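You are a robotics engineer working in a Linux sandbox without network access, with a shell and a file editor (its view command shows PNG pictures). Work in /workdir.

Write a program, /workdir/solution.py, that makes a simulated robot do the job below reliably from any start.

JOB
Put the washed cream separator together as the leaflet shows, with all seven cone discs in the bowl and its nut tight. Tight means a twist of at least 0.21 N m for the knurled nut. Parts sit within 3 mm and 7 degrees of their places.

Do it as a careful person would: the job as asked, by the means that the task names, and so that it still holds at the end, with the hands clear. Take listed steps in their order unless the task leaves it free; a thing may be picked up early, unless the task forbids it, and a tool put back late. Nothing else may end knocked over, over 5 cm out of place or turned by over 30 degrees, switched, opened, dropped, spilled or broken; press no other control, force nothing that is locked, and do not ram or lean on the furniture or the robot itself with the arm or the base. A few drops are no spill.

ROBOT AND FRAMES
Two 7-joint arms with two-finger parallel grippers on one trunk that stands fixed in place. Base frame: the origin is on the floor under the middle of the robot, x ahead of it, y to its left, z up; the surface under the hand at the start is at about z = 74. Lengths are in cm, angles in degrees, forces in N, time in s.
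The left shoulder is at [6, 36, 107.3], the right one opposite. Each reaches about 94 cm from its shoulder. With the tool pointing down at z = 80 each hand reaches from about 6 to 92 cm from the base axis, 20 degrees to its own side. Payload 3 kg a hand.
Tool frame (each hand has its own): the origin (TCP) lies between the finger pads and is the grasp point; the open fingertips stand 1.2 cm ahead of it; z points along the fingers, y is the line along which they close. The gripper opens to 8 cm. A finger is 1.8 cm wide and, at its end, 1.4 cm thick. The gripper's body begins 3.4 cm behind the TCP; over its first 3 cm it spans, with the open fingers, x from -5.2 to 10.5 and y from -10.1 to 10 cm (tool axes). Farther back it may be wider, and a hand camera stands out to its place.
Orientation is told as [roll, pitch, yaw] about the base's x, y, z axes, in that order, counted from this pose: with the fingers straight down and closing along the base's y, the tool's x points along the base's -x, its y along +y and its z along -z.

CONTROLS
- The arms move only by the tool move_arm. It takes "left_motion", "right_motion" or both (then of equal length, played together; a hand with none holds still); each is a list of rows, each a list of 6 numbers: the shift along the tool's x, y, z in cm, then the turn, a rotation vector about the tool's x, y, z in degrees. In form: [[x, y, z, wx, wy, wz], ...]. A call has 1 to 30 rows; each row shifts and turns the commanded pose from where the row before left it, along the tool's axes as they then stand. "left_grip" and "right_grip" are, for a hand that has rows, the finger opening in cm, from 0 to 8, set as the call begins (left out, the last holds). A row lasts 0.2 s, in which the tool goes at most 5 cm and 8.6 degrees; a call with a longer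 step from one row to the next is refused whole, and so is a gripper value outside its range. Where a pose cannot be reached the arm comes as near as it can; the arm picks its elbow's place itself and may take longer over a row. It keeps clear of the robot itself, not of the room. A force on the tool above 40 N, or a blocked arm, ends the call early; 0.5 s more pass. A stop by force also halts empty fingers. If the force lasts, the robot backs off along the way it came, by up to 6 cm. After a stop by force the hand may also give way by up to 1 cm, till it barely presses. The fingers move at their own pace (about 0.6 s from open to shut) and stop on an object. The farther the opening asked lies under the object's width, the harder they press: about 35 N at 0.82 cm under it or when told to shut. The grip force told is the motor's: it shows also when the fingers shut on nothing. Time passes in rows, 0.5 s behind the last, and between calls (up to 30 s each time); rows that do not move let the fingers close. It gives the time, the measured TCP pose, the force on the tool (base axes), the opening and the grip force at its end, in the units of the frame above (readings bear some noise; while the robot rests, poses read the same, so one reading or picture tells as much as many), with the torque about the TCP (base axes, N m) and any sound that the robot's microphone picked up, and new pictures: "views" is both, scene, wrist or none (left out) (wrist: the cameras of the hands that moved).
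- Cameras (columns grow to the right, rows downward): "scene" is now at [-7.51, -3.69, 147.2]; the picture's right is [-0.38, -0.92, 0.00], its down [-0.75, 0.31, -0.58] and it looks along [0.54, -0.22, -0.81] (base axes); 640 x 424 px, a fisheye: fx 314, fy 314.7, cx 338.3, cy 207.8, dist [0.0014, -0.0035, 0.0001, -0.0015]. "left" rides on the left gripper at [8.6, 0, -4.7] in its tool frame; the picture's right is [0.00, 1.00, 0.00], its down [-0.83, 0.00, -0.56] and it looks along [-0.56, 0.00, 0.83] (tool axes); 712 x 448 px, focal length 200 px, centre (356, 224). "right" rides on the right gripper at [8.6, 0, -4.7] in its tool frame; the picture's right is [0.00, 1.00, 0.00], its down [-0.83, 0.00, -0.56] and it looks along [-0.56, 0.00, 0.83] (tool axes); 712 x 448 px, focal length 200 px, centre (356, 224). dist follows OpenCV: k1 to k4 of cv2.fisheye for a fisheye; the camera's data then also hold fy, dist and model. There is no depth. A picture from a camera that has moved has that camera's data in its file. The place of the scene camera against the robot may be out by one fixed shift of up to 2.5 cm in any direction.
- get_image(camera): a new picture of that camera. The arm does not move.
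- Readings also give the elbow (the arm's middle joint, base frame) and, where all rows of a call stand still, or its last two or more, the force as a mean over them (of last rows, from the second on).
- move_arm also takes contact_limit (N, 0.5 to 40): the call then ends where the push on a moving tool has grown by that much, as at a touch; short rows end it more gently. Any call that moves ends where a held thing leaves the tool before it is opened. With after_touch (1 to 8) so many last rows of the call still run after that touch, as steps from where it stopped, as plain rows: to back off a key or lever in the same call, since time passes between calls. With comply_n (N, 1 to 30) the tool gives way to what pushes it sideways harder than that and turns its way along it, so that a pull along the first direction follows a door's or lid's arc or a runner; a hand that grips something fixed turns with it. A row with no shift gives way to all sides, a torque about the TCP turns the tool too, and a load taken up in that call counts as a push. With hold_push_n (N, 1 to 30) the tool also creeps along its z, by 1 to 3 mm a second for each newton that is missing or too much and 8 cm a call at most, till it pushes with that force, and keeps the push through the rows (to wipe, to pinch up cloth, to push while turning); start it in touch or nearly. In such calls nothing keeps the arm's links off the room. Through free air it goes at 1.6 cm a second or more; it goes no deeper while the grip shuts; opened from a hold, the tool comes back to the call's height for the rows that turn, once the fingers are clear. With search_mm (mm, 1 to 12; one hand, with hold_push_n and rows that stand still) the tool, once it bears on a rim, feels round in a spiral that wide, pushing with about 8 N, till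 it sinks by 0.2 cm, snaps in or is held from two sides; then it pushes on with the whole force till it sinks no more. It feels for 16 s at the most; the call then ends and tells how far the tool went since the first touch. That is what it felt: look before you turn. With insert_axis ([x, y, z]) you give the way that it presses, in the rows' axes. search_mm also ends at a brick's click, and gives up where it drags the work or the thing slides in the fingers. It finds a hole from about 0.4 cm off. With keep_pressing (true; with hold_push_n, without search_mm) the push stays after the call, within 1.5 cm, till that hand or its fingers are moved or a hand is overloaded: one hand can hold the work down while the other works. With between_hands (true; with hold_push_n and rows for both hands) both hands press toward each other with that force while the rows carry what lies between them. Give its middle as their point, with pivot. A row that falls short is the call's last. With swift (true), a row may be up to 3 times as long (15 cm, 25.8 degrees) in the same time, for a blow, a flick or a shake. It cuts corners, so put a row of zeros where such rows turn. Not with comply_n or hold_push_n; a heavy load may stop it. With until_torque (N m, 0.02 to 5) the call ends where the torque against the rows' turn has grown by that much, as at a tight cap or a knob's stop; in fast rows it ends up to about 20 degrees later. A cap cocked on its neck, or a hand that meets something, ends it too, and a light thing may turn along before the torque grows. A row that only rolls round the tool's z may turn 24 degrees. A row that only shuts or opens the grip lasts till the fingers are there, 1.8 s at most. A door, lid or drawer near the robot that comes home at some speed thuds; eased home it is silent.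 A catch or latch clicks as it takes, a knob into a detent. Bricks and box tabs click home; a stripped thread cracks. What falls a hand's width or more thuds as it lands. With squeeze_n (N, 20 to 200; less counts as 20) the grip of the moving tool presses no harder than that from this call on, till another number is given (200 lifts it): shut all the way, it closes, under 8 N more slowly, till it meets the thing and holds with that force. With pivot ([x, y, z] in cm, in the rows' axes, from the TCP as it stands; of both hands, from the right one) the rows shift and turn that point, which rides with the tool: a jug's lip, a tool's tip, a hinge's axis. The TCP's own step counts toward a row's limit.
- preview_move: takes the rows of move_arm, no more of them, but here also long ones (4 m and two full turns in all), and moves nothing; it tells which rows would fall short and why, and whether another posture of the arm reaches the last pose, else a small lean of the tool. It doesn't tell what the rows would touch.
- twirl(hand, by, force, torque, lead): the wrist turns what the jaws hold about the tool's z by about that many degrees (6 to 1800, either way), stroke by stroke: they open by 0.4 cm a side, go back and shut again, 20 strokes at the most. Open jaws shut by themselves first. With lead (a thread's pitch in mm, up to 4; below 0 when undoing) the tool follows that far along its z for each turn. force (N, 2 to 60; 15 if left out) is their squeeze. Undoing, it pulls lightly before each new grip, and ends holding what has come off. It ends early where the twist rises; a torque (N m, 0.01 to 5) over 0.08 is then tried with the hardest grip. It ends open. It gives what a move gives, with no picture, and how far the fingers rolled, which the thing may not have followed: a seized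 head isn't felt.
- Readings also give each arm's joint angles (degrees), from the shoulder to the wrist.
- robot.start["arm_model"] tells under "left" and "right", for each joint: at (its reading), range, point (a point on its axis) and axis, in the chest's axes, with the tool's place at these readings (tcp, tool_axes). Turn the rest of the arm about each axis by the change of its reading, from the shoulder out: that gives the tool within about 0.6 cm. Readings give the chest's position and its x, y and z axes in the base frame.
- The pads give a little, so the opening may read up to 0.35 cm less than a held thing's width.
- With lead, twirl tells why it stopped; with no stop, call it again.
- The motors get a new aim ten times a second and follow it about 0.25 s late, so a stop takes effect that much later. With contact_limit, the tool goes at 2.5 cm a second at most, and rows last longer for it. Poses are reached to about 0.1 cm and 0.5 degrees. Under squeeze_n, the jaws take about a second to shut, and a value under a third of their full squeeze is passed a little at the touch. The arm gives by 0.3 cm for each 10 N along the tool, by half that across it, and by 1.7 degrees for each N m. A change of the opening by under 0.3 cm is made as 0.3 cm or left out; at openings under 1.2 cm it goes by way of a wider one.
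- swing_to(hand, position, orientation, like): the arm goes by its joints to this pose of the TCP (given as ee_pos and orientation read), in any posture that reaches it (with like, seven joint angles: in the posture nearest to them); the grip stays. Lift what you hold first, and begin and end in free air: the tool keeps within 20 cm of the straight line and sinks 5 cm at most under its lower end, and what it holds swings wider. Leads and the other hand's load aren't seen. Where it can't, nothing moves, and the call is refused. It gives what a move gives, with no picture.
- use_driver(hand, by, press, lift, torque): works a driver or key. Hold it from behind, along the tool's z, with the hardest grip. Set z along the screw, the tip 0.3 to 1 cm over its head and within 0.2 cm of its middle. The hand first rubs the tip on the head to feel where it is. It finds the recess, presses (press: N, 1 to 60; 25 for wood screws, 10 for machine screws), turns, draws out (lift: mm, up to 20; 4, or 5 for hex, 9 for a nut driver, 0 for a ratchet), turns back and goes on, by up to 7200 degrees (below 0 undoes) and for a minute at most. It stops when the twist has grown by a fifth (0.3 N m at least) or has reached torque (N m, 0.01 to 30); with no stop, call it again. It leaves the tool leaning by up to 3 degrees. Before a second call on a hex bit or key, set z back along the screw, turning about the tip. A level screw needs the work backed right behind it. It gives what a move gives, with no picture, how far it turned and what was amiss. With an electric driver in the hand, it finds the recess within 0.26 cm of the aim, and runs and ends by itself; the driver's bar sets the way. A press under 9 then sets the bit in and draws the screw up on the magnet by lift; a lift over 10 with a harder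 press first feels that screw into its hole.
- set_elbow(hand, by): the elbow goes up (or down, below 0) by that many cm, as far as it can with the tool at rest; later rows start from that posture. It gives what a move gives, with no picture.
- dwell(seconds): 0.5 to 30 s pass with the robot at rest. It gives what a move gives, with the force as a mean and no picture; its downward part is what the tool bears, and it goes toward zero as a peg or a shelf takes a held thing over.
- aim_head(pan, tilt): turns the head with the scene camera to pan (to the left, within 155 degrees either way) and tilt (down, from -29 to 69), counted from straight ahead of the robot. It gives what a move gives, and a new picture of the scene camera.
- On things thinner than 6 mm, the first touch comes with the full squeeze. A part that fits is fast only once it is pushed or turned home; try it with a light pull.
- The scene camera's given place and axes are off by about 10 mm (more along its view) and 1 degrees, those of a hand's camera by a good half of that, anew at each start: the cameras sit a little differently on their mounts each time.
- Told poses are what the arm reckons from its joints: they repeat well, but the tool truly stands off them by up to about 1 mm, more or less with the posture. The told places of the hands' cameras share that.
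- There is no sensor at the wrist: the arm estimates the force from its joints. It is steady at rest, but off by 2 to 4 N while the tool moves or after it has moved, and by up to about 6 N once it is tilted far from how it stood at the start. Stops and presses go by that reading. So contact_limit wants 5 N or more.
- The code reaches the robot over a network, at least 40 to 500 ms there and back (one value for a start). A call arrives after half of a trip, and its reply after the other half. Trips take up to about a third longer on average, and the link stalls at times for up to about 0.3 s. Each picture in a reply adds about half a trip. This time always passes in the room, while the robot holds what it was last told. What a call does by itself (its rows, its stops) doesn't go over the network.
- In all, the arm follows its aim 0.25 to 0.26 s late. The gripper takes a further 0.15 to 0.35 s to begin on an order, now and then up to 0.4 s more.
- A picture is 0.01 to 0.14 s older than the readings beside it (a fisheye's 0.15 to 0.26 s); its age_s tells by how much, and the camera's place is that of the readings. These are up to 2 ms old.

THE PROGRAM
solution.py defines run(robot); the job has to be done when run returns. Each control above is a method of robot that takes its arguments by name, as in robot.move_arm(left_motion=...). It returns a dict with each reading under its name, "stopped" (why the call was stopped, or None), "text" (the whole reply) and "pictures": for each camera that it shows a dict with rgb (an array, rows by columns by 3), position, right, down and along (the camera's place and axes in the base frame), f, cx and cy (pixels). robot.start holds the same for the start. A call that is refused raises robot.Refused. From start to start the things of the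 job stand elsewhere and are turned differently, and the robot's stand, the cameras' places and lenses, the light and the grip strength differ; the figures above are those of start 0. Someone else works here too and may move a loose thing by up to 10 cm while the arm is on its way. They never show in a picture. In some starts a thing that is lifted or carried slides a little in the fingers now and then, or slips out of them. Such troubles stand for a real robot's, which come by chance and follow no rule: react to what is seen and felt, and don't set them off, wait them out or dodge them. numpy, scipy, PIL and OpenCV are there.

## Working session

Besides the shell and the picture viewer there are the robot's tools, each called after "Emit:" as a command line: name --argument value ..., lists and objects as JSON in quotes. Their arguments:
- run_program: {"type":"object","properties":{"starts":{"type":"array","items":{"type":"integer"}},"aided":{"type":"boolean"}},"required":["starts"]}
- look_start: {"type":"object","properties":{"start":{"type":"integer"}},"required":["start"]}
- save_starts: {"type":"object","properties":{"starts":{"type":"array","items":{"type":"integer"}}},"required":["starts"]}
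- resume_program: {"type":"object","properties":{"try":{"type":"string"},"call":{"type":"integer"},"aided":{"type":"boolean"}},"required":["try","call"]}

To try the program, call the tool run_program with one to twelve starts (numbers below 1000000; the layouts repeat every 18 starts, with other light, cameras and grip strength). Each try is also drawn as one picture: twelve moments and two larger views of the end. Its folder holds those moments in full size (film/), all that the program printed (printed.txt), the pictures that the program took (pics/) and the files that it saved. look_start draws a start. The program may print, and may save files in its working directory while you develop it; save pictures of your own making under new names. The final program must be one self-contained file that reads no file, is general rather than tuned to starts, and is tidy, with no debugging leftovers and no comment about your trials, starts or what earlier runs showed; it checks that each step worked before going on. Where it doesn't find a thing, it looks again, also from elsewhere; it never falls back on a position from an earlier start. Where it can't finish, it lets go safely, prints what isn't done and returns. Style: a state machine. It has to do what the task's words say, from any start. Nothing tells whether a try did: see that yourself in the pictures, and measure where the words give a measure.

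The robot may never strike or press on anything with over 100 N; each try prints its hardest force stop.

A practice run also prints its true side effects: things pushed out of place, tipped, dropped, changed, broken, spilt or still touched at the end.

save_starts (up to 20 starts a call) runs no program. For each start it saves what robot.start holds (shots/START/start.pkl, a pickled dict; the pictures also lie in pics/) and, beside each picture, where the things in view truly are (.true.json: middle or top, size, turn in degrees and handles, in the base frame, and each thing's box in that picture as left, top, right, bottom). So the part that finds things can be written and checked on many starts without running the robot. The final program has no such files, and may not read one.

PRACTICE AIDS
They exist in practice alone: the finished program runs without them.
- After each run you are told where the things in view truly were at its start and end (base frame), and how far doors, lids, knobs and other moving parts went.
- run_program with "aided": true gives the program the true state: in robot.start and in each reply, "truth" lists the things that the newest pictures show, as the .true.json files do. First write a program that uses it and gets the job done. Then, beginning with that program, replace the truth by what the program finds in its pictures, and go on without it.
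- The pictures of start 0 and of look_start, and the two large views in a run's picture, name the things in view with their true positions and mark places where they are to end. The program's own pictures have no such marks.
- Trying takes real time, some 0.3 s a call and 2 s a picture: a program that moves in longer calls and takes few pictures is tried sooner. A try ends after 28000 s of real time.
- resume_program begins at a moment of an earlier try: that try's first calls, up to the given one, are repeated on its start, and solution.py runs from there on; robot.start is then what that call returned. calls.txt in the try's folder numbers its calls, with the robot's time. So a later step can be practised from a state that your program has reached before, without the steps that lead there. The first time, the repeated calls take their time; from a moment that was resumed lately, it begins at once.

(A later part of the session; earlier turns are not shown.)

```bash
cd /workdir && cat src/e_plan.py
```

```text
# ---------------------------------------------------------------------------- planning

UPPER_ARM, FOREARM, HAND_LENGTH, WRIST_OFFSET = 32.66, 39.28, 20.7, 8.8
ROLL_MIDDLE = {"left": -45.0, "right": 45.0}
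ROLL_RANGE = 164.0
PALM_DEPTH = 3.4
AWKWARD = 17.0
FALLEN = 60.0
PITCHES = [0] + [way * pitch for pitch in (8, 16, 23, 29, 34, 39, 45, 52, 58, 64, 70)
                 for way in (-1, 1)]
YAWS = np.arange(0, 360, 7.5)

# Balls (x, y, z, radius) that cover the hand, in the tool's frame.
FINGER_BALLS = np.vstack([lattice([-0.6, 0.6], [0.3, 1.05], [0.9], [0.33]),
                          lattice([-0.45, 0.45], [0.45, 1.2], [0.2, -0.5], [0.5]),
                          [[0, 1.6, -1.6, 0.95], [0, 2.2, -2.6, 1.0]]])
BODY_BALLS = np.vstack([lattice([-0.9, 0.9], span(8.8, 1.76), [-4.7], [1.4]),
                        lattice([0], span(7, 3.5), [-7.5], [3.3]),
                        [[-3.8, 0, -5, 1.7], [5, 0, -7.5, 2], [8.8, 0, -6, 2.8],
                         [0, 0, -13, 5], [0, 0, -20, 5.5]]])

# How a part is held: the point between the pads (radius, height), how far ahead of the TCP
# it lies, the lowest height of the fingertips, and the openings before, during and after.
Grip = namedtuple("Grip", "style radius height depth floor before width after")
GRIPS = {
    "base": [Grip("across", 0, 7.4, 0, 0, 5, 1.56, 3.5)],
    "ring": [Grip("inside", 0, 0.25, 0.95, -1, 1.3, 2.07, 1.75),
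             Grip("wall", 2.75, 0.25, 0.95, -1, 1.8, 0.32, 1.5)],
    "disc": [Grip("across", 0, 0.2, 0.5, -1, 6.5, 5.34, 6.6)],
    "neck": [Grip("across", 0, 0.2, 0.5, -1, 6.5, 5.34, 6.6)],
    "hood": [Grip("across", 0, 5.55, 0.6, 4.95, 6, 3.37, 5.5)],
    "nut": [Grip("across", 0, 0.7, 0.7, 0.2, 4.2, 2.62, 4.2)],
    "milk": [Grip("channel", 8.0, 3.0, 0, 0, 3.6, 1.8, 3.2),
             Grip("wall", 4.85, 5.2, 0.3, 4.2, 1.9, 0.32, 1.5)],
    "cream": [Grip("channel", 7.2, 2.6, 0, 0, 3.6, 1.8, 3.2),
              Grip("wall", 4.83, 3.9, 0.4, 3.3, 1.4, 0.32, 1.3)],
    "chamber": [Grip("wall", 4.84, 2.8, 0.1, 1.6, 1.9, 0.32, 1.3)],
    "float": [Grip("across", 0, 1.0, 0.75, 0.5, 6.4, 4.87, 5.4)],
    "vat": [Grip("wall", 6.75, 5.4, 0, 4.1, 2.4, 0.32, 1.8)],
    "stopper": [Grip("across", 0, 6.8, 0.2, 0, 4, 1.65, 3.2)],
}
Plan = namedtuple("Plan", "cost hand grip hold pick place goal tips", defaults=(None, None, False))
Posture = namedtuple("Posture", "stretch bend twist roll balls")


def shoulder(hand):
    return np.array([6, 36 * SIDE[hand], 107.3])


def attitude(yaw, tilt=(0, 0, 0)):
    """The tool's axes for a yaw and a lean (a level rotation vector)."""
    return turn(tilt) @ spin(yaw) @ FINGERS_DOWN


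def posture(hand, p, R):
    """The arm's stretch, wrist angles and covering balls for the tool's poses, elbow up."""
    back = -R[:, :, 2]
    flange = p + HAND_LENGTH * back
    wrist = flange + WRIST_OFFSET * unit(shoulder(hand) - flange)
    for _ in range(4):
        home = shoulder(hand) - wrist
        stretch = length(home)
        cosine = (FOREARM ** 2 + stretch ** 2 - UPPER_ARM ** 2) / (2 * FOREARM * stretch)
        rise = np.arcsin(home[:, 2] / stretch) + np.arccos(np.clip(cosine, -1, 1)) + 0.211
        forearm = heading(bearing(home)) * np.cos(rise)[:, None] + np.sin(rise)[:, None] * UP
        hinge = unit(np.cross(back, forearm))
        inward = np.cross(hinge, back)
        wrist = flange + WRIST_OFFSET * inward
    bend = np.degrees(np.arccos((back * forearm).sum(1))) * np.sign((inward * home)[:, :2].sum(1))
    twist = np.degrees(np.arccos(np.clip((hinge * unit(np.cross(UP, home))).sum(1), -1, 1)))
    roll = np.degrees(np.arctan2((R[:, :, 0] * hinge).sum(1), (R[:, :, 0] * inward).sum(1)))
    roll = ROLL_MIDDLE[hand] + wrap(roll - ROLL_MIDDLE[hand])
    centres = np.stack([wrist, wrist + 7 * hinge, wrist - 7 * hinge, wrist + 9 * forearm,
                        wrist + 18 * forearm], 1)
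    return Posture(stretch, bend, twist, roll, np.insert(centres, 3, 5.8, axis=2))


def carried(balls, p, R):
    """Balls of the tool's frame in the base frame, for each of the tool's poses."""
    centres = balls[:, :3] @ np.swapaxes(R, 1, 2) + p[:, None]
    return np.insert(centres, 3, balls[:, 3], axis=2)


def finger_balls(opening):
    one = FINGER_BALLS + [0, opening / 2, 0, 0]
    return np.vstack([one, one * [1, -1, 1, 1]])


def arm_costs(hand, p, R):
    """How awkward each of the tool's poses is for the arm; infinite where it is out of reach."""
    stretch, bend, twist, roll, _ = posture(hand, p, R)
    spare = ROLL_RANGE - abs(roll - ROLL_MIDDLE[hand])
    costs = (4 * ramp(stretch, 64, 71) ** 2 + 8 * ramp(stretch, 70.8, 71.6)
             + 4 * ramp(bend, 35, 12) ** 2 + 8 * ramp(bend, 12, 4)
             + 6 * ramp(twist, 45, 85) ** 2 + 4 * ramp(spare, 55, 12) ** 2 + (roll / 200) ** 2)
    return np.where((stretch > 71.6) | (bend < 4) | (twist > 85) | (spare < 12), np.inf, costs)


def pose_costs(hand, p, R, opening, columns, rise=0.0):
    """How awkward or tight each of the tool's poses is; infinite where it can't be taken."""
    costs = np.full(len(p), np.inf)
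    ok = (R[:, 2, 2] < -0.3) & (over_table(carried(BODY_BALLS, p, R)) > 0.3)
    if ok.any():
        costs[ok] = (arm_costs(hand, p[ok], R[ok]) + arm_costs(hand, p[ok] + rise * UP, R[ok])
                     + 4 * ramp(-SIDE[hand] * p[ok, 1], 8, 30))
    ok = np.isfinite(costs)
    if ok.any():
        body = np.hstack([carried(BODY_BALLS, p[ok], R[ok]), posture(hand, p[ok], R[ok]).balls])
        room = np.minimum(clearance(body, columns).min(1), over_table(body))
        gap = clearance(carried(finger_balls(opening), p[ok], R[ok]), columns).min(1)
        costs[ok] += np.where((room < 0.3) | (gap < 0.05), np.inf,
                              8 * ramp(room, 2, 0.3) ** 2 + 8 * ramp(gap, 0.7, 0) ** 2)
    return costs


def over_table(balls):
    """Height of the lowest of each set of balls over the table."""
    return (balls[..., 2] - balls[..., 3]).min(-1) - TABLE


def touches(balls, p, R, things):
    """For each of the tool's poses, whether the balls that it carries touch any of the things."""
    columns = [row for thing in things for row in columns_of(thing)]
    return clearance(carried(balls, p, R), columns).min(1) < 0


def hold_of(grip, pitch, flip):
    """The tool's pose in the frame of the part that it holds."""
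    R = attitude(flip + (90 if grip.style == "wall" else 180)) @ turn([0, pitch, 0])
    p = np.array([grip.radius, 0, grip.height]) - grip.depth * R[:, 2]
    return Pose(p + max(0, grip.floor - lowest_tip(Pose(p, R), 0)) * UP, R)


def fits_hand(shape, grip, hold):
    """Whether a part in a hold keeps clear of the hand, but for the pads."""
    balls = np.vstack([BODY_BALLS, finger_balls(grip.after)])
    return (shape.distance(hold(balls[:, :3])) > balls[:, 3] - 0.1).all()


def lowest_tip(tool, opening):
    return tool(lattice([-0.9, 0.9], np.array([-1, 1]) * (opening / 2 + 1.35), [1.2]))[:, 2].min()


def round_about(pose, hold, yaws):
    """The tool's poses for a hold at several yaws round a part."""
    turned = pose.R @ spin(yaws)
    return pose.p + turned @ hold.p, turned @ hold.R


def release_pose(kind, goal, hold):
    """Where a part is let go: at its goal, or above it where the palm would meet the post."""
    if kind in THREADED and goal.p[2] > TABLE + 6:
        return goal.shifted(max(0, POST_TOP + 0.3 - PALM_DEPTH - (goal @ hold).p[2]) * UP)
    return goal


def cheapest_first(plans):
    return sorted((plan for plan in plans if np.isfinite(plan.cost)), key=lambda plan: plan.cost)


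class Planner:
    """The ways in which one thing of a scene can be moved."""

    def __init__(self, scene, thing, grips=None):
        self.scene, self.thing, self.kind = scene, thing, thing.kind
        self.grips = grips or GRIPS[thing.kind]
        if thing.pose.tilt > FALLEN:
            self.grips = [grip._replace(depth=max(grip.depth, 0.65), before=grip.width + 1.15)
                          for grip in self.grips]
        self.around = scene.columns([other for other in scene.loose if other is not thing])
        self.everything = scene.columns(scene.others(thing))
        self.stack = [other for other in scene.stack if other is not thing]

    def costs(self, hand, pose, hold, yaws, opening):
        """How awkward a hold is at each of the yaws round the thing at a pose."""
        p, R = round_about(pose, hold, yaws)
        fingers = finger_balls(opening)
        if self.scene.on_stack(pose):
            barred = touches(np.vstack([BODY_BALLS, fingers]), p, R, self.stack)
            return np.where(barred, np.inf, pose_costs(hand, p, R, opening, self.around, 10))
        blocked = self.scene.ground(p) - TABLE - over_table(carried(fingers, p, R))
        p = p + np.outer(np.maximum(blocked + 0.15, 0), UP)
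        costs = pose_costs(hand, p, R, opening, self.everything, 10)
        return np.where(blocked > 0.85, np.inf, costs)

    def transfers(self, goal, pitches=PITCHES):
        """Ways to take the thing and set it down at a goal."""
        kind, start, plans = self.kind, self.thing.pose, []
        second_best = 1.5 * AWKWARD if kind in SPOUT_YAW and self.scene.on_stack(goal) else 3
        for pitch, hand, (rank, grip) in itertools.product(pitches, HANDS, enumerate(self.grips)):
            yaws = np.zeros(1) if grip.style == "channel" else YAWS
            if kind in SPOUT_YAW and grip.style == "wall":
                yaws = yaws[abs(wrap(yaws)) > 35]
            slant = abs(wrap(pitch, 180))
            price = (slant / 11) ** 2 + slant / 8 + rank * second_best
            if len(plans) > 3 and price > cheapest_first(plans)[3].cost:
                continue
            for flip in (0, 180) if grip.style == "wall" else (0,):
                hold = hold_of(grip, pitch, flip)
                picking = self.costs(hand, start, hold, yaws, grip.before)
                if np.isinf(picking).all() or not fits_hand(self.thing.shape, grip, hold):
                    continue
                end = release_pose(kind, goal, hold)
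                placing = self.costs(hand, end, hold, yaws, grip.after)
                if kind == "base" and self.scene.on_stack(goal):
                    placing = (placing + np.roll(placing, 6) + np.roll(placing, -6)) / 3
                costs = price + picking[:, None] + placing
                if kind in SPOUT_YAW:
                    costs[~np.eye(len(yaws), dtype=bool)] = np.inf
                i, j = np.unravel_index(costs.argmin(), costs.shape)
                if np.isfinite(costs[i, j]):
                    first, last = Pose(R=spin(yaws[i])) @ hold, Pose(R=spin(yaws[j])) @ hold
                    plans.append(Plan(costs[i, j], hand, grip, first, start @ first, end @ last,
                                      goal))
        return cheapest_first(plans)

    def cost_at_step(self, step, pose):
        """How awkward it will be to bring the thing from a pose to its seat at a later step."""
        future = Planner(self.scene.at_step(step, self.thing), Thing(self.kind, pose))
        return min((plan.cost for plan in future.transfers(self.scene.seat(step))), default=np.inf)

    def stands(self):
        """Where the thing can be put by: the stopper in its holder, the others on the table."""
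        return [self.scene.holder] if self.kind == "stopper" else self.free_poses(margin=1.5)

    def free_poses(self, margin):
        """Poses in which the thing would be clear of everything, the handiest first."""
        scene, radius = self.scene, self.thing.shape.radius
        spots = scene.drive.pose(lattice(np.arange(-18, 19, 2), span(50, 2), [0]))
        spots = spots[scene.on_table(spots, radius + 2.5 + margin)]
        room = clearance(np.insert(spots, 3, radius, axis=1), self.everything)
        reach = np.min([length(spots - shoulder(hand)) for hand in HANDS], 0)
        merit = (np.minimum(room, 7) - 0.12 * length(spots - self.thing.pose.p)
                 - 6 * ramp(reach, 70, 85))
        merit[room < margin] = -np.inf
        while np.isfinite(merit.max()):
            spot = spots[merit.argmax()]
            merit[length(spots - spot) < 7] = -np.inf
            for yaw in range(0, 360, 45) if self.kind in SPOUT_YAW else (0,):
                pose = Pose(spot, spin(yaw))
                footprint = balls_of(Thing(self.kind, pose)) * [1, 1, 0, 1] + [0, 0, TABLE, 0]
                if clearance(footprint, self.everything).min() > 1:
                    yield pose

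    def detours(self, step):
        """Ways to move the thing to a free spot from which it is easy to take at its step."""
        plans = []
        for pose in self.stands() if self.transfers(self.thing.pose) else ():
            ways = self.transfers(pose)[:3]
            later = self.cost_at_step(step, pose) if ways else np.inf
            plans += [plan._replace(cost=plan.cost + later) for plan in ways if later < AWKWARD]
            if len(plans) >= 12:
                break
        return cheapest_first(plans)

    def slanted_holds(self):
        """The holds on the thing, at all pitches, in which it fits the hand."""
        holds = [hold_of(self.grips[0], pitch, 0) for pitch in range(-180, 180, 4)]
        return [hold for hold in holds if fits_hand(self.thing.shape, self.grips[0], hold)]

    def slanted_picks(self):
        """Ways to take a fallen thing as it lies, without a goal yet."""
        grip, start, picks = self.grips[0], self.thing.pose, []
        for hand, hold in itertools.product(HANDS, self.slanted_holds()):
            costs = self.costs(hand, start, hold, YAWS, grip.before)
            costs += 30 * round_about(start, hold, YAWS)[1][:, 2, 1] ** 2
            first = Pose(R=spin(YAWS[costs.argmin()])) @ hold
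            picks.append(Plan(costs.min(), hand, grip, first, start @ first))
        return cheapest_first(picks)

    def leanings(self, picks, spot, tilt, later=0.0):
        """The picks, completed so that the thing leans at a spot and the pads are level.

        Later costs, if any, are given for each of the yaws towards which it may lean.
        """
        rest, plans = self.thing.shape.resting(turn([0, tilt, 0])), []
        for pick, side in itertools.product(picks, (-90, 90)):
            leaning = rest @ Pose(R=spin(side - bearing(pick.hold.R[:, 1])))
            costs = later + self.costs(pick.hand, spot, leaning @ pick.hold, YAWS, pick.grip.after)
            goal = spot @ Pose(R=spin(YAWS[costs.argmin()])) @ leaning
            plans.append(pick._replace(cost=pick.cost + costs.min(), place=goal @ pick.hold,
                                       goal=goal))
        return cheapest_first(plans)[:2]

    def turnovers(self):
        """Ways to set a fallen thing on its edge, from where it tips back onto its foot."""
        if self.kind == "stopper":
            return
        picks = sorted(self.slanted_picks(), key=lambda pick: pick.cost - pick.hold.tilt)[:8]
        spots = list(itertools.islice(self.free_poses(margin=4), 6))
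        for tilt in range(16, int(min(101, self.thing.pose.tilt - 45)), 7):
            plans = [plan for spot in spots for plan in self.leanings(picks, spot, tilt)]
            yield from (plan._replace(tips=tilt > 42) for plan in cheapest_first(plans)[:4])

    def relays(self):
        """Ways to move a fallen thing, as it lies, to where it can be taken more from its top."""
        tilt = min(FALLEN_TILTS.get(self.kind, (90, 180)),
                   key=lambda tilt: abs(tilt - self.thing.pose.tilt))
        rest, picks = self.thing.shape.resting(turn([0, tilt, 0])), self.slanted_picks()[:12]
        plans, opening = [], self.grips[0].before
        for spot in itertools.islice(self.free_poses(margin=4), 6):
            later = np.min([self.costs(hand, spot, rest @ hold, YAWS, opening) + 180 - hold.tilt
                            for hand in HANDS for hold in self.slanted_holds()], 0)
            plans += self.leanings(picks, spot, tilt, later)
        return cheapest_first(plans)

    def set_downs(self, plan, hold):
        """Ways to put the thing, which is in the hand, down on a free spot."""
        yaws = np.zeros(1) if self.kind in SPOUT_YAW else YAWS
        for pose in self.stands():
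            costs = self.costs(plan.hand, pose, hold, yaws, plan.grip.after)
            if costs.min() < AWKWARD / 2:
                place = pose @ Pose(R=spin(yaws[costs.argmin()])) @ hold
                yield plan._replace(place=place, goal=pose)

    def presses(self):
        """Hands and poses that put the shut fingertips on the thing, where it stands highest."""
        pose, shape = self.thing.pose, self.thing.shape
        if self.kind == "stopper":
            sides = [(pose(shape.height * UP), unit(shoulder(hand) - pose.p)) for hand in HANDS]
        else:
            yaws = bearing(pose.R[2]) + span(30 if pose.tilt > 4 else 150, 30)
            sides = [(pose(2.75 * heading(yaw) + 0.4 * UP), pose.R @ heading(yaw)) for yaw in yaws]
        options, ways = lattice(range(0, 360, 15), [0, 12, 24, 36]), []
        for hand, (point, outward) in itertools.product(HANDS, sides):
            R = attitude(options[:, 0], options[:, 1:] * unit(np.cross(UP, outward)))
            p = point - 1.2 * R[:, :, 2]
            costs = pose_costs(hand, p, R, 0, self.around, 10) + (options[:, 1] / 8) ** 2
            costs[touches(BODY_BALLS, p - UP, R, self.stack)
                  | touches(finger_balls(0), p + UP, R, self.stack)] = np.inf
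            ways.append((costs.min(), hand, Pose(p[costs.argmin()], R[costs.argmin()])))
        return [way[1:] for way in sorted(ways, key=lambda way: way[0]) if np.isfinite(way[0])]


def balls_of(thing):
    """Small balls round the foot and the top of a thing."""
    shape = thing.shape
    points = [shape.circle(r, z, 1.5)[:, :3] for r in (shape.radius / 2, shape.radius)
              for z in (0, shape.height)]
    if thing.kind in SPOUT_YAW:
        points.append(lattice([6, 7.5, 9, 10.4], [-0.9, 0.9], [1.3]))
    return np.insert(thing.pose(np.vstack(points)), 3, 0.1, axis=1)


def viewpoints(scene, hand, target, distances, yaws):
    """Poses, well clear of everything, from which a hand looks at a target; the easiest first."""
    outward = unit(np.cross(target - shoulder(hand), UP))
    yaws, leans, distances = lattice(yaws, [0, 10, 20, 30, 42], distances).T
    R = attitude(yaws, np.outer(leans, outward))
    p = target - (R @ LENS(np.outer(distances, UP))[..., None])[..., 0]
    columns = [(*row[:6], row[6] + 2.5, -np.inf, row[8]) for row in scene.columns(scene.things)]
    costs = (pose_costs(hand, p - 2 * UP, R, 8, columns, rise=4)
             + (leans / 10) ** 2 + abs(yaws - yaws.mean()) / 60 + distances / 4)
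    return [Pose(p[i], R[i]) for i in np.argsort(costs)[:4] if np.isfinite(costs[i])]
```

```bash
cd /workdir && cat src/g_job.py | head -c 29500
```

```text
# ---------------------------------------------------------------------------- the job

NAMES = {"base": "bowl base", "ring": "rubber ring", "disc": "cone disc", "neck": "necked disc",
         "hood": "bowl hood", "nut": "knurled nut", "milk": "milk spout", "cream": "cream spout",
         "chamber": "float chamber", "float": "float", "vat": "milk vat", "stopper": "stopper"}
# How far above its seat a part begins to go onto what carries it.
ENTRY = {"base": 1.5, "milk": 0.7, "cream": 0.7, "chamber": 0.7, "float": 0.4, "vat": 0.7,
         "stopper": 1.55}
NUT_THREAD, NUT_LEAD_MM, NUT_TORQUE = 0.85, 1.5, 0.21
# Level shifts, in the tool's axes, by which a part feels for its seat.
DABS = sorted(lattice(span(0.26, 0.13), span(0.14, 0.14), [0]), key=lambda shift: abs(shift).sum())
SHAKE = [[x, 0, z, 0, 0, 0] for x, z in ((0, 0), (0, 0), (0.3, -0.6), (-0.6, 0), (0.3, 0.6))]
MOST_ATTEMPTS = 12


class GiveUp(Exception):
    """The job can't go on."""


def is_seated(thing, seat):
    """Whether a thing is seen at a seat, well within what the job allows."""
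    miss = thing.pose.p - seat.p
    turned = abs(wrap(thing.pose.yaw - seat.yaw)) if thing.kind in SPOUT_YAW else 0
    return (thing.score > SEEN and abs(miss[2]) < 0.25 and max(thing.pose.tilt, turned) < 4.5
            and length(miss[:2]) < (0.22 if thing.kind == "float" else 0.4))


class Job:
    """The state machine: each state is a method that returns the next one."""

    def __init__(self, robot):
        self.scene = Scene()
        self.arms = Arms(robot, self.scene)
        self.hand = HANDS[0]
        self.part = self.plan = self.hold = None
        self.holding = self.nut_tight = False
        self.tried, self.set_aside = [], []

    @property
    def step(self):
        return len(self.scene.stack)

    @property
    def seat(self):
        return self.scene.seat(self.step)

    @property
    def tool(self):
        return self.arms.tool(self.hand)

    def run(self):
        state = self.survey
        try:
            while state:
                state = state()
        except (GiveUp, self.arms.robot.Refused) as reason:
            self.give_up(reason)

    # ------------------------------------------------------------------ finding everything

    def survey(self):
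        """State: look over the table, calibrate the cameras by the drive and find everything."""
        arms, scene = self.arms, self.scene
        views = [arms.view(hand, arms.reading) for hand in HANDS]
        for tour in TOURS:
            views += arms.look_over_table(*tour)
            if not scene.drive and scene.find_drive(views):
                views += self.look_round_drive(views)
            if scene.drive and scene.find_parts(views):
                for _ in range(2):
                    scene.calibrate(views)
                scene.find_furniture(views)
                return self.choose
        raise GiveUp("not found: " + ", ".join(NAMES[kind] for kind in scene.missing()))

    def look_round_drive(self, views):
        """Views of the drive from all sides, which tell how the cameras sit on the hands."""
        arms, scene, close = self.arms, self.scene, []
        for hand in HANDS:
            for yaw in np.array([50, -30, -110, -190]) * SIDE[hand]:
                close += arms.look_at(hand, scene.drive.pose(5 * UP), [23], yaw)
        for own in by_camera(views + close):
            scene.drive = Thing("drive", find_mount(own, scene.drive))
            adjust(own, [scene.drive], (4, 3, 2), offsets=[own[0].mount, scene.drive.offset])
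        scene.calibrate(views + close)
        return close

    # ------------------------------------------------------------------ taking a part

    def choose(self):
        """State: choose the part to move next, and how."""
        if self.step == len(STEPS):
            return self.finish
        for self.part, self.plan in self.options():
            if self.reachable(self.plan):
                self.count_attempt(self.plan.hand, self.plan.pick)
                return self.approach
        raise GiveUp(f"there is no way to take the {NAMES[STEPS[self.step][0]]}")

    def count_attempt(self, hand, pose):
        self.hand = hand
        self.tried.append(pose)
        if len(self.tried) > MOST_ATTEMPTS:
            raise GiveUp(f"the {NAMES[self.part.kind]} would not go into its place")

    def options(self):
        """Parts with their plans: first those that the growing stack would shut in."""
        scene = self.scene
        for step in range(self.step + 1, len(STEPS)):
            for part in self.loose_parts(step):
                beside = length(part.pose.p - scene.drive.pose.p) < 24
                if beside and part.kind not in (*RACK_HEIGHT, *self.set_aside):
                    self.set_aside.append(part.kind)
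                    planner = Planner(scene, part)
                    if planner.cost_at_step(step, part.pose) > AWKWARD:
                        yield from ((part, plan) for plan in planner.detours(step)[:6])
        parts = self.loose_parts(self.step)
        parts = [part for part in parts if scene.on_stack(part.pose)] or parts
        direct = [(part, plan) for part in parts
                  for plan in Planner(scene, part).transfers(self.seat)]
        direct.sort(key=lambda option: self.cost_of(option[1]))
        yield from (option for option in direct[:8] if self.cost_of(option[1]) < 1.5 * AWKWARD)
        for part in parts:
            plans = sorted(Planner(scene, part).detours(self.step), key=self.cost_of)
            yield from ((part, plan) for plan in plans)
        fallen = [part for part in parts if part.pose.tilt > FALLEN]
        yield from ((part, plan) for part in fallen for plan in Planner(scene, part).turnovers())
        yield from direct
        yield from ((part, plan) for part in fallen for plan in Planner(scene, part).relays())

    def cost_of(self, plan):
        """A plan's cost: less for the hand at work, more for a grip that has been tried."""
        tries = sum(plan.pick.is_near(pose, 1.5, 6) for pose in self.tried)
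        return plan.cost - 2 * (plan.hand == self.hand) + 5 * tries

    def loose_parts(self, step):
        return [part for part in self.scene.loose if part.kind == STEPS[step][0]]

    def reachable(self, plan):
        arms, hand = self.arms, plan.hand
        arms.park(OTHER[hand])
        path = arms.route(hand, arms.tool(hand), plan.pick.shifted(8 * UP)) + [plan.pick] * 2
        path += arms.route(hand, plan.pick, plan.place, self.part)
        return arms.reaches(hand, path)

    def approach(self):
        """State: go over the part and see whether it and its neighbours still lie there."""
        arms, scene, plan = self.arms, self.scene, self.plan
        if not arms.travel(self.hand, plan.pick.shifted(8 * UP), grip=plan.grip.before):
            return self.choose
        views = [arms.view(self.hand)]
        if self.part.kind == "base" or self.part.pose.tilt > 3:
            arms.feel(self.hand, plan.pick.shifted(5 * UP) @ Pose([0, 1.5, 0]))
            views.append(arms.view(self.hand))
        found = refit(views, self.part, 0.9, scene.others(self.part))
        if found.score < SEEN:
            return self.find
        self.replace_part(found)
        gone = scene.vanished(views[0], scene.loose)
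        if gone and len(self.tried) < MOST_ATTEMPTS / 3:
            self.part = gone[0]
            return self.find
        return self.grasp

    def replace_part(self, part):
        self.scene.loose[self.scene.loose.index(self.part)] = part
        self.part = part

    def grasp(self):
        """State: go down round the part and grip it; beside a flat one, down to the table."""
        arms, hand, grip, part = self.arms, self.hand, self.plan.grip, self.part
        pick = part.pose @ self.plan.hold
        back = unit(UP - pick.R[2, 1] * pick.R[:, 1])
        blocked = max(0, self.scene.ground(pick.p) - lowest_tip(pick, grip.before))
        arms.feel(hand, pick.shifted((3 + blocked) * back))
        if blocked:
            arms.feel(hand, pick.shifted((0.4 + blocked) * back))
            short = arms.feel(hand, pick.shifted((blocked - 0.4) * back), 5, step=0.1) - 0.4
        else:
            short = arms.feel(hand, pick)
            if short > 0.25:
                short = arms.feel(hand, pick)
        if short < 0.45:
            squeeze = 25 if part.kind in ("disc", "neck") else 200
            arms.fingers(hand, 2.6 if grip.style == "inside" else 0, squeeze_n=squeeze)
            self.hold = part.pose.inverse() @ self.tool
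            self.holding = self.feels_part()
            if self.holding:
                return self.carry
            arms.fingers(hand, grip.before)
        arms.rise(hand, 8)
        return self.choose if len(self.tried) < 2 else self.find

    def feels_part(self):
        """Whether the opening fits the part; a thin wall feels much like nothing at all."""
        return abs(self.arms.opening(self.hand) - self.plan.grip.width) < 0.4

    # ------------------------------------------------------------------ putting it in place

    def goal(self):
        """Where the part in hand has to end, turned as it hangs now unless it is a spout."""
        goal = self.seat if self.scene.on_stack(self.plan.goal) else self.plan.goal
        if self.part.kind in SPOUT_YAW:
            return goal
        return goal @ Pose(R=spin((goal.inverse() @ self.plan.place @ self.hold.inverse()).yaw))

    def held_pose(self):
        return self.tool @ self.hold.inverse()

    def foot(self):
        return self.held_pose().p[2]

    def carry(self):
        """State: bring the part over its place and measure how it sits in the fingers."""
        top = self.plan.goal.p[2] + (2 if self.part.kind == "stopper" else 1)
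        if self.scene.on_stack(self.plan.goal):
            top = max([TABLE + 7.5] + [t.pose.p[2] + t.shape.height for t in self.scene.stack])
        for _ in range(3):
            over = self.goal().at_height(top + 1.5) @ self.hold
            arrived = self.arms.travel(self.hand, over, self.part)
            if not self.measure_hold():
                return self.lost
            if arrived:
                return self.lower if self.scene.on_stack(self.plan.goal) else self.set_by
        return self.put_down

    def measure_hold(self):
        """Measure the part in the fingers, against the stack; tells whether it is there."""
        arms, scene, tool = self.arms, self.scene, self.tool
        self.replace_part(Thing(self.part.kind, self.held_pose()))
        if self.plan.tips:
            return self.feels_part()
        view = arms.view(self.hand)
        if scene.on_stack(self.part.pose):
            scene.register(view)
            if self.part.kind == "stopper":
                scene.refit_top(view)
        held = refit_held([view], self.part, tool, scene.others(self.part))
        felt = self.feels_part() and arms.opening(self.hand) > 0.06
        if held.score > (SEEN / 2 if felt else SEEN) and self.feels_part():
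            self.hold = held.pose.inverse() @ tool
            self.replace_part(held)
            return True
        return felt

    def set_by(self):
        """State: lower the part onto a spot beside the stack."""
        arms, hand, goal = self.arms, self.hand, self.goal()
        arms.go(hand, goal.at_height(self.foot()) @ self.hold, step=1)
        if self.plan.goal is not self.scene.holder or not self.dab(DABS, 0.6):
            arms.feel(hand, goal.shifted(-0.4 * UP) @ self.hold, step=0.3)
        if self.plan.tips:
            self.tip_over()
        return self.release

    def tip_over(self):
        """Press the part's edge on the table and swing it over that edge, between the pads."""
        tool, pose = self.tool, self.held_pose()
        edge = self.part.shape.lowest(pose)
        axis = -np.sign(tool.R[:, 1] @ lean(pose.R[:, 2])) * tool.R[:, 1]
        ahead, path = self.plan.grip.depth * UP, []
        for angle in np.linspace(0, pose.tilt - 40, 25):
            pinch = edge + turn(angle * axis) @ (tool(ahead) - edge) - 0.18 * UP
            path.append(Pose(pinch, turn(-angle / 3 * axis) @ tool.R) @ Pose(-ahead))
        self.arms.follow(self.hand, path, contact_limit=22)

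    def lower(self):
        """State: lower the part into its place, by touch; measure again if it won't go in."""
        for _ in range(3):
            done = self.set_on() if self.part.kind in ENTRY else self.thread_on()
            if done or not self.feels_part():
                return self.release
            self.arms.rise(self.hand, 1.5)
            if not self.measure_hold():
                return self.lost
        return self.put_down

    def thread_on(self):
        """Lower a part of the bowl over the post, as far as the hand can follow it."""
        arms, hand, kind = self.arms, self.hand, self.part.kind
        arms.feel(hand, self.goal().at_height(POST_TOP + 0.6) @ self.hold)
        end = release_pose(kind, self.goal().shifted(-0.5 * UP), self.hold)
        arms.feel(hand, end @ self.hold, step=0.2 if kind == "nut" else 0.5)
        return self.foot() < max(self.seat.p[2], end.p[2]) + (0.2 if kind == "nut" else 0.3)

    def set_on(self):
        """Lower a part to just over its seat, measure it once more and press it home."""
        arms, hand, kind = self.arms, self.hand, self.part.kind
        if self.foot() > self.seat.p[2] + ENTRY[kind] + 2.5:
            arms.go(hand, self.goal().at_height(self.foot()) @ self.hold, step=1)
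            arms.feel(hand, self.goal().shifted((ENTRY[kind] + 1.2) * UP) @ self.hold)
            if not self.measure_hold():
                return False
        if kind == "stopper":
            return self.dab(DABS, 1.3) and self.sees_in_outlet(1.4) and self.push_stopper()
        if kind == "base":
            return self.dab(NO_SHIFT, 0.3) or self.turn_onto_spindle()
        return self.dab(DABS[:7], 0.25, forces=(6, 10))

    def dab(self, shifts, height, forces=(6,)):
        """Touch down at spots round the goal; tells whether the part sank to a height over it."""
        arms, hand = self.arms, self.hand
        for shift in shifts @ spin(yaw_of(self.tool)).T:
            aim = self.goal().shifted(shift)
            above = aim.shifted((ENTRY[self.part.kind] + 0.4) * UP)
            if self.foot() < above.p[2]:
                arms.rise(hand, above.p[2] - self.foot())
            arms.feel(hand, above @ self.hold)
            for force in forces:
                arms.feel(hand, aim.shifted(-0.4 * UP) @ self.hold, force, step=0.15)
                if self.foot() < aim.p[2] + height:
                    return True
        return False

    def sees_in_outlet(self, height):
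        """Whether the stopper's tip is seen in the outlet, less than a height over its seat."""
        held = self.measure_hold()
        miss = self.held_pose().p - self.seat.p
        return held and length(miss[:2]) < 0.6 and miss[2] < height

    def push_stopper(self):
        """Push the stopper into the outlet and centre the vat by it; tells whether it has taken."""
        self.arms.feel(self.hand, self.tool.shifted(-2.4 * UP), 31, step=0.1)
        if not self.sees_in_outlet(0.95):
            return False
        aside = (self.part.middle - self.scene.drive.pose.p) * [1, 1, 0]
        self.arms.go(self.hand, self.tool.shifted(-min(0.2, length(aside)) * unit(aside)), 0.05)
        return True

    def turn_onto_spindle(self):
        """Turn the bowl base under a light push until its square socket drops on."""
        arms, hand = self.arms, self.hand
        for change in [6] * 8 + [-6] * 16:
            tool, axis = self.tool, Pose(self.held_pose().p)
            path = [axis @ Pose(R=spin(change * share)) @ axis.inverse() @ tool
                    for share in (1 / 3, 2 / 3, 1, 1)]
            arms.follow(hand, path, hold_push_n=6, insert_axis=(-tool.R[2]).tolist())
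            if self.foot() < self.seat.p[2] + 0.8:
                arms.feel(hand, self.tool.shifted(-1.2 * UP), 9, step=0.2)
                break
        return self.foot() < self.seat.p[2] + 0.3

    def let_go(self):
        """Work the fingers until their opening shows them free, and lift the hand clear."""
        arms, hand, grip = self.arms, self.hand, self.plan.grip
        opening = grip.after
        if grip.style == "inside":
            opening = 3.2 if self.scene.on_stack(self.tool) and self.shed_ring() else 1.3
        for _ in range(3):
            if abs(arms.fingers(hand, opening) - opening) < 0.25 and not arms.reading["stopped"]:
                break
        self.holding = False
        arms.rise(hand, 6, grip=opening)

    def shed_ring(self):
        """Shake the ring off beside the post, else go above the post; tells whether it is off."""
        for rows in ([STILL] * 3, SHAKE, SHAKE):
            self.arms.send(self.hand, rows, self.plan.grip.after)
            if self.arms.fingers(self.hand, 3.2) > 2.95:
                return True
        self.arms.go(self.hand, self.tool.at_height(POST_TOP + 1.6), step=1)
        return False

    def release(self):
        """State: open the fingers and lift the hand clear."""
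        self.replace_part(Thing(self.part.kind, self.goal()))
        self.let_go()
        if self.scene.on_stack(self.plan.goal):
            return self.check
        return self.choose if self.plan.goal.tilt < 3 else self.find

    def views_of(self, thing):
        """Ever more views of a thing on the stack: from where the hand is, then from two sides."""
        arms, views = self.arms, []
        for yaw in (None, 20, -100):
            for view in ([arms.view(self.hand)] if yaw is None else
                         arms.look_at(self.hand, thing.middle, [19, 23], yaw * SIDE[self.hand])):
                self.scene.register(view)
                views.append(view)
                yield views

    def look_at_seat(self, seat):
        """The part as it is seen at a seat; if in doubt, from other sides too."""
        expected = found = Thing(self.part.kind, seat)
        for views in self.views_of(expected):
            found = refit_seated(views, expected, self.scene.others(self.part))
            if is_seated(found, seat):
                break
        return found

    def check(self):
        """State: see whether the part sits in its place."""
        found = self.look_at_seat(self.seat)
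        if not is_seated(found, self.seat):
            return self.find
        self.replace_part(found)
        return self.tighten if found.kind == "nut" else self.accept

    def accept(self):
        """State: count the part as one of the stack."""
        kind, seat = self.part.kind, self.seat
        if kind in CASINGS:
            seat = Pose(self.part.pose.at_height(seat.p[2]).p, seat.R)
        self.scene.loose.remove(self.part)
        self.scene.stack.append(Thing(kind, seat.shifted(-NUT_THREAD * (kind == "nut") * UP)))
        self.tried = []
        return self.inspect

    def inspect(self):
        """State: see that the later parts haven't turned the spouts."""
        casings = [thing for thing in self.scene.stack if thing.kind in CASINGS]
        if len(casings) < 2:
            return self.choose
        for views in self.views_of(casings[-1]):
            turns = [spout_turn(views, casings[i], casings[i + 1:]) for i in range(2)]
            if all(abs(angle) < 5 for angle in turns):
                break
        for spout, angle in zip(casings, turns):
            if abs(angle) >= 5:
                self.part, seat = spout, spout.pose
                spout.pose = seat @ Pose(R=spin(angle))
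                self.turn_spout(seat)
                spout.pose = seat
                return self.inspect
        return self.choose

    def turn_spout(self, seat):
        """Turn a spout of the stack back to its seat, by the end of its channel."""
        arms, start = self.arms, self.part.pose
        grip = GRIPS[self.part.kind][0]._replace(radius=9.7, depth=0.2)
        plans = Planner(self.scene, self.part, [grip]).transfers(seat)
        plan = next(filter(self.reachable, plans), None)
        if not plan:
            raise GiveUp(f"the {NAMES[self.part.kind]} is turned out of its place")
        self.count_attempt(plan.hand, plan.pick)
        arms.travel(plan.hand, plan.pick @ Pose(-6 * UP), grip=plan.grip.before)
        if arms.feel(plan.hand, plan.pick) < 0.45:
            arms.fingers(plan.hand, plan.grip.width + 0.1)
            yaws = wrap(seat.yaw - start.yaw) * np.linspace(0, 1, 25)
            arms.follow(plan.hand, [start @ Pose(R=spin(yaw)) @ plan.hold for yaw in yaws],
                        contact_limit=8)
            arms.fingers(plan.hand, plan.grip.after)
        arms.go(plan.hand, self.tool @ Pose(-6 * UP), step=2)

    # ------------------------------------------------------------------ the nut

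    def tighten(self):
        """State: screw the nut down until the wrist feels the torque, and see that it is down."""
        arms, home = self.arms, self.seat.shifted(-NUT_THREAD * UP)
        self.replace_part(Thing("nut", self.seat))
        for self.plan in Planner(self.scene, self.part).transfers(self.seat, [0]):
            if self.reachable(self.plan):
                break
        self.count_attempt(self.plan.hand, self.plan.pick)
        arms.travel(self.hand, self.plan.pick.shifted(3 * UP), grip=self.plan.grip.before)
        arms.feel(self.hand, self.plan.pick.shifted(2 * UP))
        self.nut_tight = any(self.screw(home, rounds) for rounds in (3, 1))
        arms.rise(self.hand, 6)
        if not is_seated(self.look_at_seat(home), home):
            return self.find
        return self.accept if self.nut_tight or len(self.tried) > 2 else self.tighten

    def screw(self, home, rounds):
        """Run the nut down, then turn it with the hardest grip; tells whether it was felt tight."""
        arms, hand, tight = self.arms, self.hand, False
        while rounds and not tight:
            arms.feel(hand, Pose(home.p + 1.9 * UP, attitude(yaw_of(self.tool))))
            tight = arms.twirl(hand, by=850, force=35, torque=1.5 * NUT_TORQUE, lead=NUT_LEAD_MM)
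            rounds -= 1
        for _ in range(4):
            arms.rise(hand, 2)
            arms.turn_to(hand, Pose(home.p + 3.5 * UP, self.plan.pick.R))
            arms.feel(hand, Pose(home.p + 1.5 * UP, self.plan.pick.R))
            if arms.try_twist(hand, 2 * NUT_TORQUE, self.plan.grip) > 1.1 * NUT_TORQUE or tight:
                return True
        return False

    # ------------------------------------------------------------------ when things go wrong

    def put_down(self):
        """State: choose a free spot for the part in hand, so as to take it afresh."""
        arms, hand = self.arms, self.hand
        self.count_attempt(hand, self.plan.pick)
        for plan in Planner(self.scene, self.part).set_downs(self.plan, self.hold):
            if arms.reaches(hand, arms.route(hand, self.tool, plan.place, self.part)):
                self.plan = plan
                return self.carry
        raise GiveUp(f"there is no free spot for the {NAMES[self.part.kind]}")

    def lost(self):
        """State: the part has left the fingers."""
        self.let_go()
        return self.find

    def find(self):
        """State: look for a part that is not where it was believed to be."""
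        arms, scene, kind = self.arms, self.scene, self.part.kind
        scene.loose.remove(self.part)
        spot = self.part.pose.at_height(TABLE + 2).p
        hints = [Thing(kind, self.seat).middle] if scene.on_stack(self.part.pose) else []
        nearby = arms.look_round((hints + [spot])[0], [30, 36])
        for tour in (None, *TOURS):
            views = nearby + (arms.look_over_table(*tour) if tour else [])
            area = scene.table_area() if tour else [(x - 18, x + 18) for x in spot[:2]]
            for middle in itertools.chain(hints, scene.sightings(views, kind, area)):
                close = nearest_views(arms.look_round(middle, [20, 24, 30]) + views, middle, 3)
                self.part = fit_anyhow(close, kind, middle, scene.things)
                if len(close) > 1 and self.part.score > 1.25 * SEEN and not scene.knows(self.part):
                    scene.loose.append(self.part)
                    return self.judge
        raise GiveUp(f"the {NAMES[kind]} is not to be found")

    def judge(self):
        """State: decide what to do with a part that has been found again."""
        part = self.part
        if part.kind != STEPS[self.step][0]:
            return self.choose
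        if is_seated(part, self.seat):
            return self.tighten if part.kind == "nut" else self.accept
        aside, above = length((part.pose.p - self.seat.p)[:2]), part.pose.p[2] - self.seat.p[2]
        if part.kind == "nut" and aside < 0.4 and above < 0:
            return self.tighten
        if part.kind in THREADED and aside < 2 and part.pose.tilt < 50:
            return self.press
        if part.kind == "stopper" and aside < 0.4 and part.pose.tilt < 12:
            return self.press
        return self.choose

    def press(self):
        """State: with shut fingers, press down a part that has stuck above its seat."""
        arms, stopper = self.arms, self.part.kind == "stopper"
        for hand, pose in Planner(self.scene, self.part).presses():
            arms.park(OTHER[hand])
            if arms.reaches(hand, arms.route(hand, arms.tool(hand), pose)):
                self.count_attempt(hand, pose)
                depth = self.part.pose.p[2] - self.seat.p[2] + 1.3
                arms.travel(hand, pose.shifted(5 * UP), grip=0)
                arms.feel(hand, pose.shifted(0.7 * UP))
                arms.feel(hand, pose.shifted(-depth * UP), 32 if stopper else 8, step=0.15)
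                arms.rise(hand, 8, grip=5)
                return self.check
        return self.choose

    # ------------------------------------------------------------------ the end

    def finish(self):
        """State: take both hands away."""
        for hand in (self.hand, OTHER[self.hand]):
            self.arms.park(hand)
        if self.step == len(STEPS):
            nut = "and its nut is tight" if self.nut_tight else "but its nut was not felt tight"
            print(f"The separator is put together, {nut}.")

    def give_up(self, reason):
        """Put back what is in the hand, take the hands away and tell what is left to do."""
        with contextlib.suppress(self.arms.robot.Refused):
            if self.holding:
                self.arms.travel(self.hand, self.plan.pick.shifted(4 * UP), self.part)
                self.arms.feel(self.hand, self.tool.at_height(TABLE))
                self.let_go()
            if self.scene.drive:
                self.finish()
        left = ", ".join(NAMES[kind] for kind, _ in STEPS[self.step:])
        print(f"Stopped: {reason}. Not done: {left}.")


def run(robot):
    Job(robot).run()
```

```bash
cd /workdir && cat src/g_job.py | tail -c +29501; cat src/f_arms.py
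```

```text
# ---------------------------------------------------------------------------- the arms

STILL = [0.0] * 6
# Tours of the cameras over the table: the near and the far line, and a shift to the left.
TOURS = ((44, 62, 0), (52, 58, -10), (38, 55, 6))


def yaw_of(tool):
    return Pose(R=tool.R @ FINGERS_DOWN).yaw


def between(start, end, yaw_change=0.0, step=4.0):
    """Poses that lead from one pose to another: straight, turning about the vertical."""
    (yaw0, tilt0), (yaw1, tilt1) = ((yaw_of(pose), lean(-pose.R[:, 2])) for pose in (start, end))
    yaw = yaw_change + wrap(yaw1 - yaw0 - yaw_change)
    count = int(max(length(end.p - start.p) / step, (abs(yaw) + length(tilt1 - tilt0)) / 8)) + 1
    return [Pose(start.p + share * (end.p - start.p),
                 attitude(yaw0 + share * yaw, tilt0 + share * (tilt1 - tilt0)))
            for share in np.arange(1, count + 1) / count]


def rows_of(poses):
    steps = [a.inverse() @ b for a, b in zip(poses, poses[1:])]
    return [[*map(float, step.p), *map(float, turn_vector(step.R))] for step in steps]


class Arms:
    """The robot's controls, in terms of poses in the base frame."""

    def __init__(self, robot, scene):
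        self.robot, self.scene, self.reading = robot, scene, robot.start
        self.mounts = {hand: Offset([0.8] * 3 + [0.5] * 3) for hand in HANDS}

    def tool(self, hand):
        angles = Rotation.from_euler("xyz", self.reading[hand + "_orientation"], degrees=True)
        return Pose(self.reading[hand + "_ee_pos"], angles.as_matrix() @ FINGERS_DOWN)

    def opening(self, hand):
        return self.reading[hand + "_gripper_width"]

    def view(self, hand, reply=None):
        reply = reply or self.robot.get_image(camera=hand)
        return View(reply["pictures"][hand], self.mounts[hand], self.opening(hand))

    def send(self, hand, rows, grip=None, **options):
        """Play rows on one hand; tells why they were stopped, if they were."""
        if grip is not None:
            options[hand + "_grip"] = float(grip)
        for first in range(0, len(rows), 30):
            options[hand + "_motion"] = rows[first:first + 30]
            self.reading = self.robot.move_arm(**options)
            if self.reading["stopped"]:
                break
        return self.reading["stopped"]

    def follow(self, hand, path, **options):
        return self.send(hand, rows_of([self.tool(hand)] + path), **options)

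    def go(self, hand, pose, step=4.0, **options):
        return self.follow(hand, between(self.tool(hand), pose, step=step), **options)

    def rise(self, hand, height, **options):
        return self.go(hand, self.tool(hand).shifted(height * UP), step=2.0, **options)

    def feel(self, hand, pose, force=7.0, step=0.5):
        """Go to a pose until something is touched; tells how far from it the tool ended."""
        self.go(hand, pose, step, contact_limit=force)
        return length(self.tool(hand).p - pose.p)

    def fingers(self, hand, opening, **options):
        self.send(hand, [STILL], opening, **options)
        return self.opening(hand)

    def twirl(self, hand, **options):
        """Turn what is between the fingers; tells whether the torque was reached."""
        self.reading = self.robot.twirl(hand=hand, **options)
        return "torque asked" in (self.reading["stopped"] or "")

    def twist(self, hand):
        return self.reading[hand + "_wrist_torque"][2]

    def try_twist(self, hand, torque, grip):
        """Grip and turn clockwise in small steps, up to a torque; gives the most that was felt."""
        gripped = abs(self.fingers(hand, 0, squeeze_n=200) - grip.width) < 0.4
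        twists = [self.twist(hand)]
        while gripped and len(twists) < 10 and twists[-1] - twists[0] < torque:
            self.send(hand, [[0, 0, 0, 0, 0, 1.2]] * 4)
            twists.append(self.twist(hand))
        self.fingers(hand, grip.after)
        return max(twists) - max(twists[0], self.twist(hand))

    def yaw_change(self, hand, start, end):
        """About how far to turn between two poses so that the wrist keeps within its range."""
        ends = np.array([start.p, end.p])
        roll = posture(hand, ends, np.array([start.R, end.R])).roll
        if length(start.p - self.tool(hand).p) < 0.01:
            roll[0] = SIDE[hand] * self.reading[hand + "_joint angles"][6]
        return np.diff(roll + bearing(ends - shoulder(hand)))[0]

    def turn_to(self, hand, pose):
        tool = self.tool(hand)
        self.follow(hand, between(tool, pose, self.yaw_change(hand, tool, pose)))

    def route(self, hand, start, end, load=None):
        """A path that rises only as far as the hand and its load need to clear everything."""
        yaw_change = self.yaw_change(hand, start, end)
        balls = [BODY_BALLS, finger_balls(self.opening(hand))]
        if load:
            balls.append(balls_of(Thing(load.kind, start.inverse() @ load.pose)))
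        else:
            balls += [finger_balls(2), finger_balls(8)]
        columns = self.scene.columns(self.scene.others(load))
        columns = [row for row in columns if row[-1] < WALL_TOP]
        for height in min(start.p[2], end.p[2]) + np.arange(40):
            above = [pose.at_height(max(height, pose.p[2])) for pose in (start, end)]
            dense = above[:1] + between(*above, yaw_change, step=1.5)
            p, R = np.array([pose.p for pose in dense]), np.array([pose.R for pose in dense])
            swept = np.hstack([carried(np.vstack(balls), p, R), posture(hand, p, R).balls])
            if min(clearance(swept, columns).min(), over_table(swept).min()) > 1.3 or height > 116:
                break
        step = 3.0 if load else 4.5
        return (between(start, above[0], step=2.5) + between(*above, yaw_change, step)
                + above[1:] + between(above[1], end, step=2.5))

    def reaches(self, hand, path):
        """Whether the robot itself expects to follow a path."""
        rows = rows_of([self.tool(hand)] + [path[i] for i in thin_out(path, 30)])
        try:
            reply = self.robot.preview_move(**{hand + "_motion": rows})
        except self.robot.Refused:
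            return False
        return "every row is in reach" in reply["text"]

    def travel(self, hand, pose, load=None, grip=None):
        """Go to a pose by a clear route; tells whether the tool got there."""
        stopped = self.follow(hand, self.route(hand, self.tool(hand), pose, load), grip=grip)
        return not stopped and self.tool(hand).is_near(pose, 1.5, 4)

    def park(self, hand):
        """Take a hand out of the other's way, keeping it off the wall."""
        y = np.clip(self.scene.drive.pose.p[1] + 48, 32, 46) if hand == "left" else -46
        rest = Pose([32, y, 108], attitude(0))
        if length(self.tool(hand).p - rest.p) > 3:
            self.travel(hand, rest)

    def look_at(self, hand, target, distances, yaw):
        """A view of a target from about a yaw, as a list of one or, if out of reach, none."""
        self.park(OTHER[hand])
        for pose in viewpoints(self.scene, hand, target, distances, yaw + span(30, 15)):
            if self.reaches(hand, self.route(hand, self.tool(hand), pose)):
                self.travel(hand, pose, grip=8)
                return [self.view(hand)]
        return []

    def look_round(self, target, distances):
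        """Views of a target from three sides."""
        views = []
        for hand in sorted(HANDS, key=lambda hand: length(target - shoulder(hand))):
            for yaw in np.array([75, 0, -75, -150]) * SIDE[hand] + bearing(target - shoulder(hand)):
                if len(views) < 3:
                    views += self.look_at(hand, target, distances, yaw)
        return views

    def look_over_table(self, near, far, shift):
        """Views of the whole table."""
        if self.scene.drive:
            for hand in sorted(HANDS, key=lambda hand: -self.tool(hand).p[0]):
                self.park(hand)
        return [view for x, pitch, y in ((near, 20, 28), (near, 20, 4), (far, 3, 4), (far, 3, 28))
                for view in self.look_with_both(x, (y + shift, y + shift - 50), pitch, 108)]

    def look_with_both(self, x, ys, pitch, height):
        """Views from both cameras, side by side high over the table."""
        R, rows = attitude(0, [0, pitch, 0]), {}
        for hand, y in zip(HANDS, ys):
            tool = self.tool(hand)
            rows[hand] = rows_of([tool] + between(tool, Pose([x, y, height] - R @ LENS.p, R)))
        count = max(map(len, rows.values())) + 1
        self.reading = self.robot.move_arm(views="wrist", **{
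            hand + "_motion": (rows[hand] + [STILL] * count)[:count] for hand in HANDS})
        return [self.view(hand, self.reading) for hand in HANDS]
```

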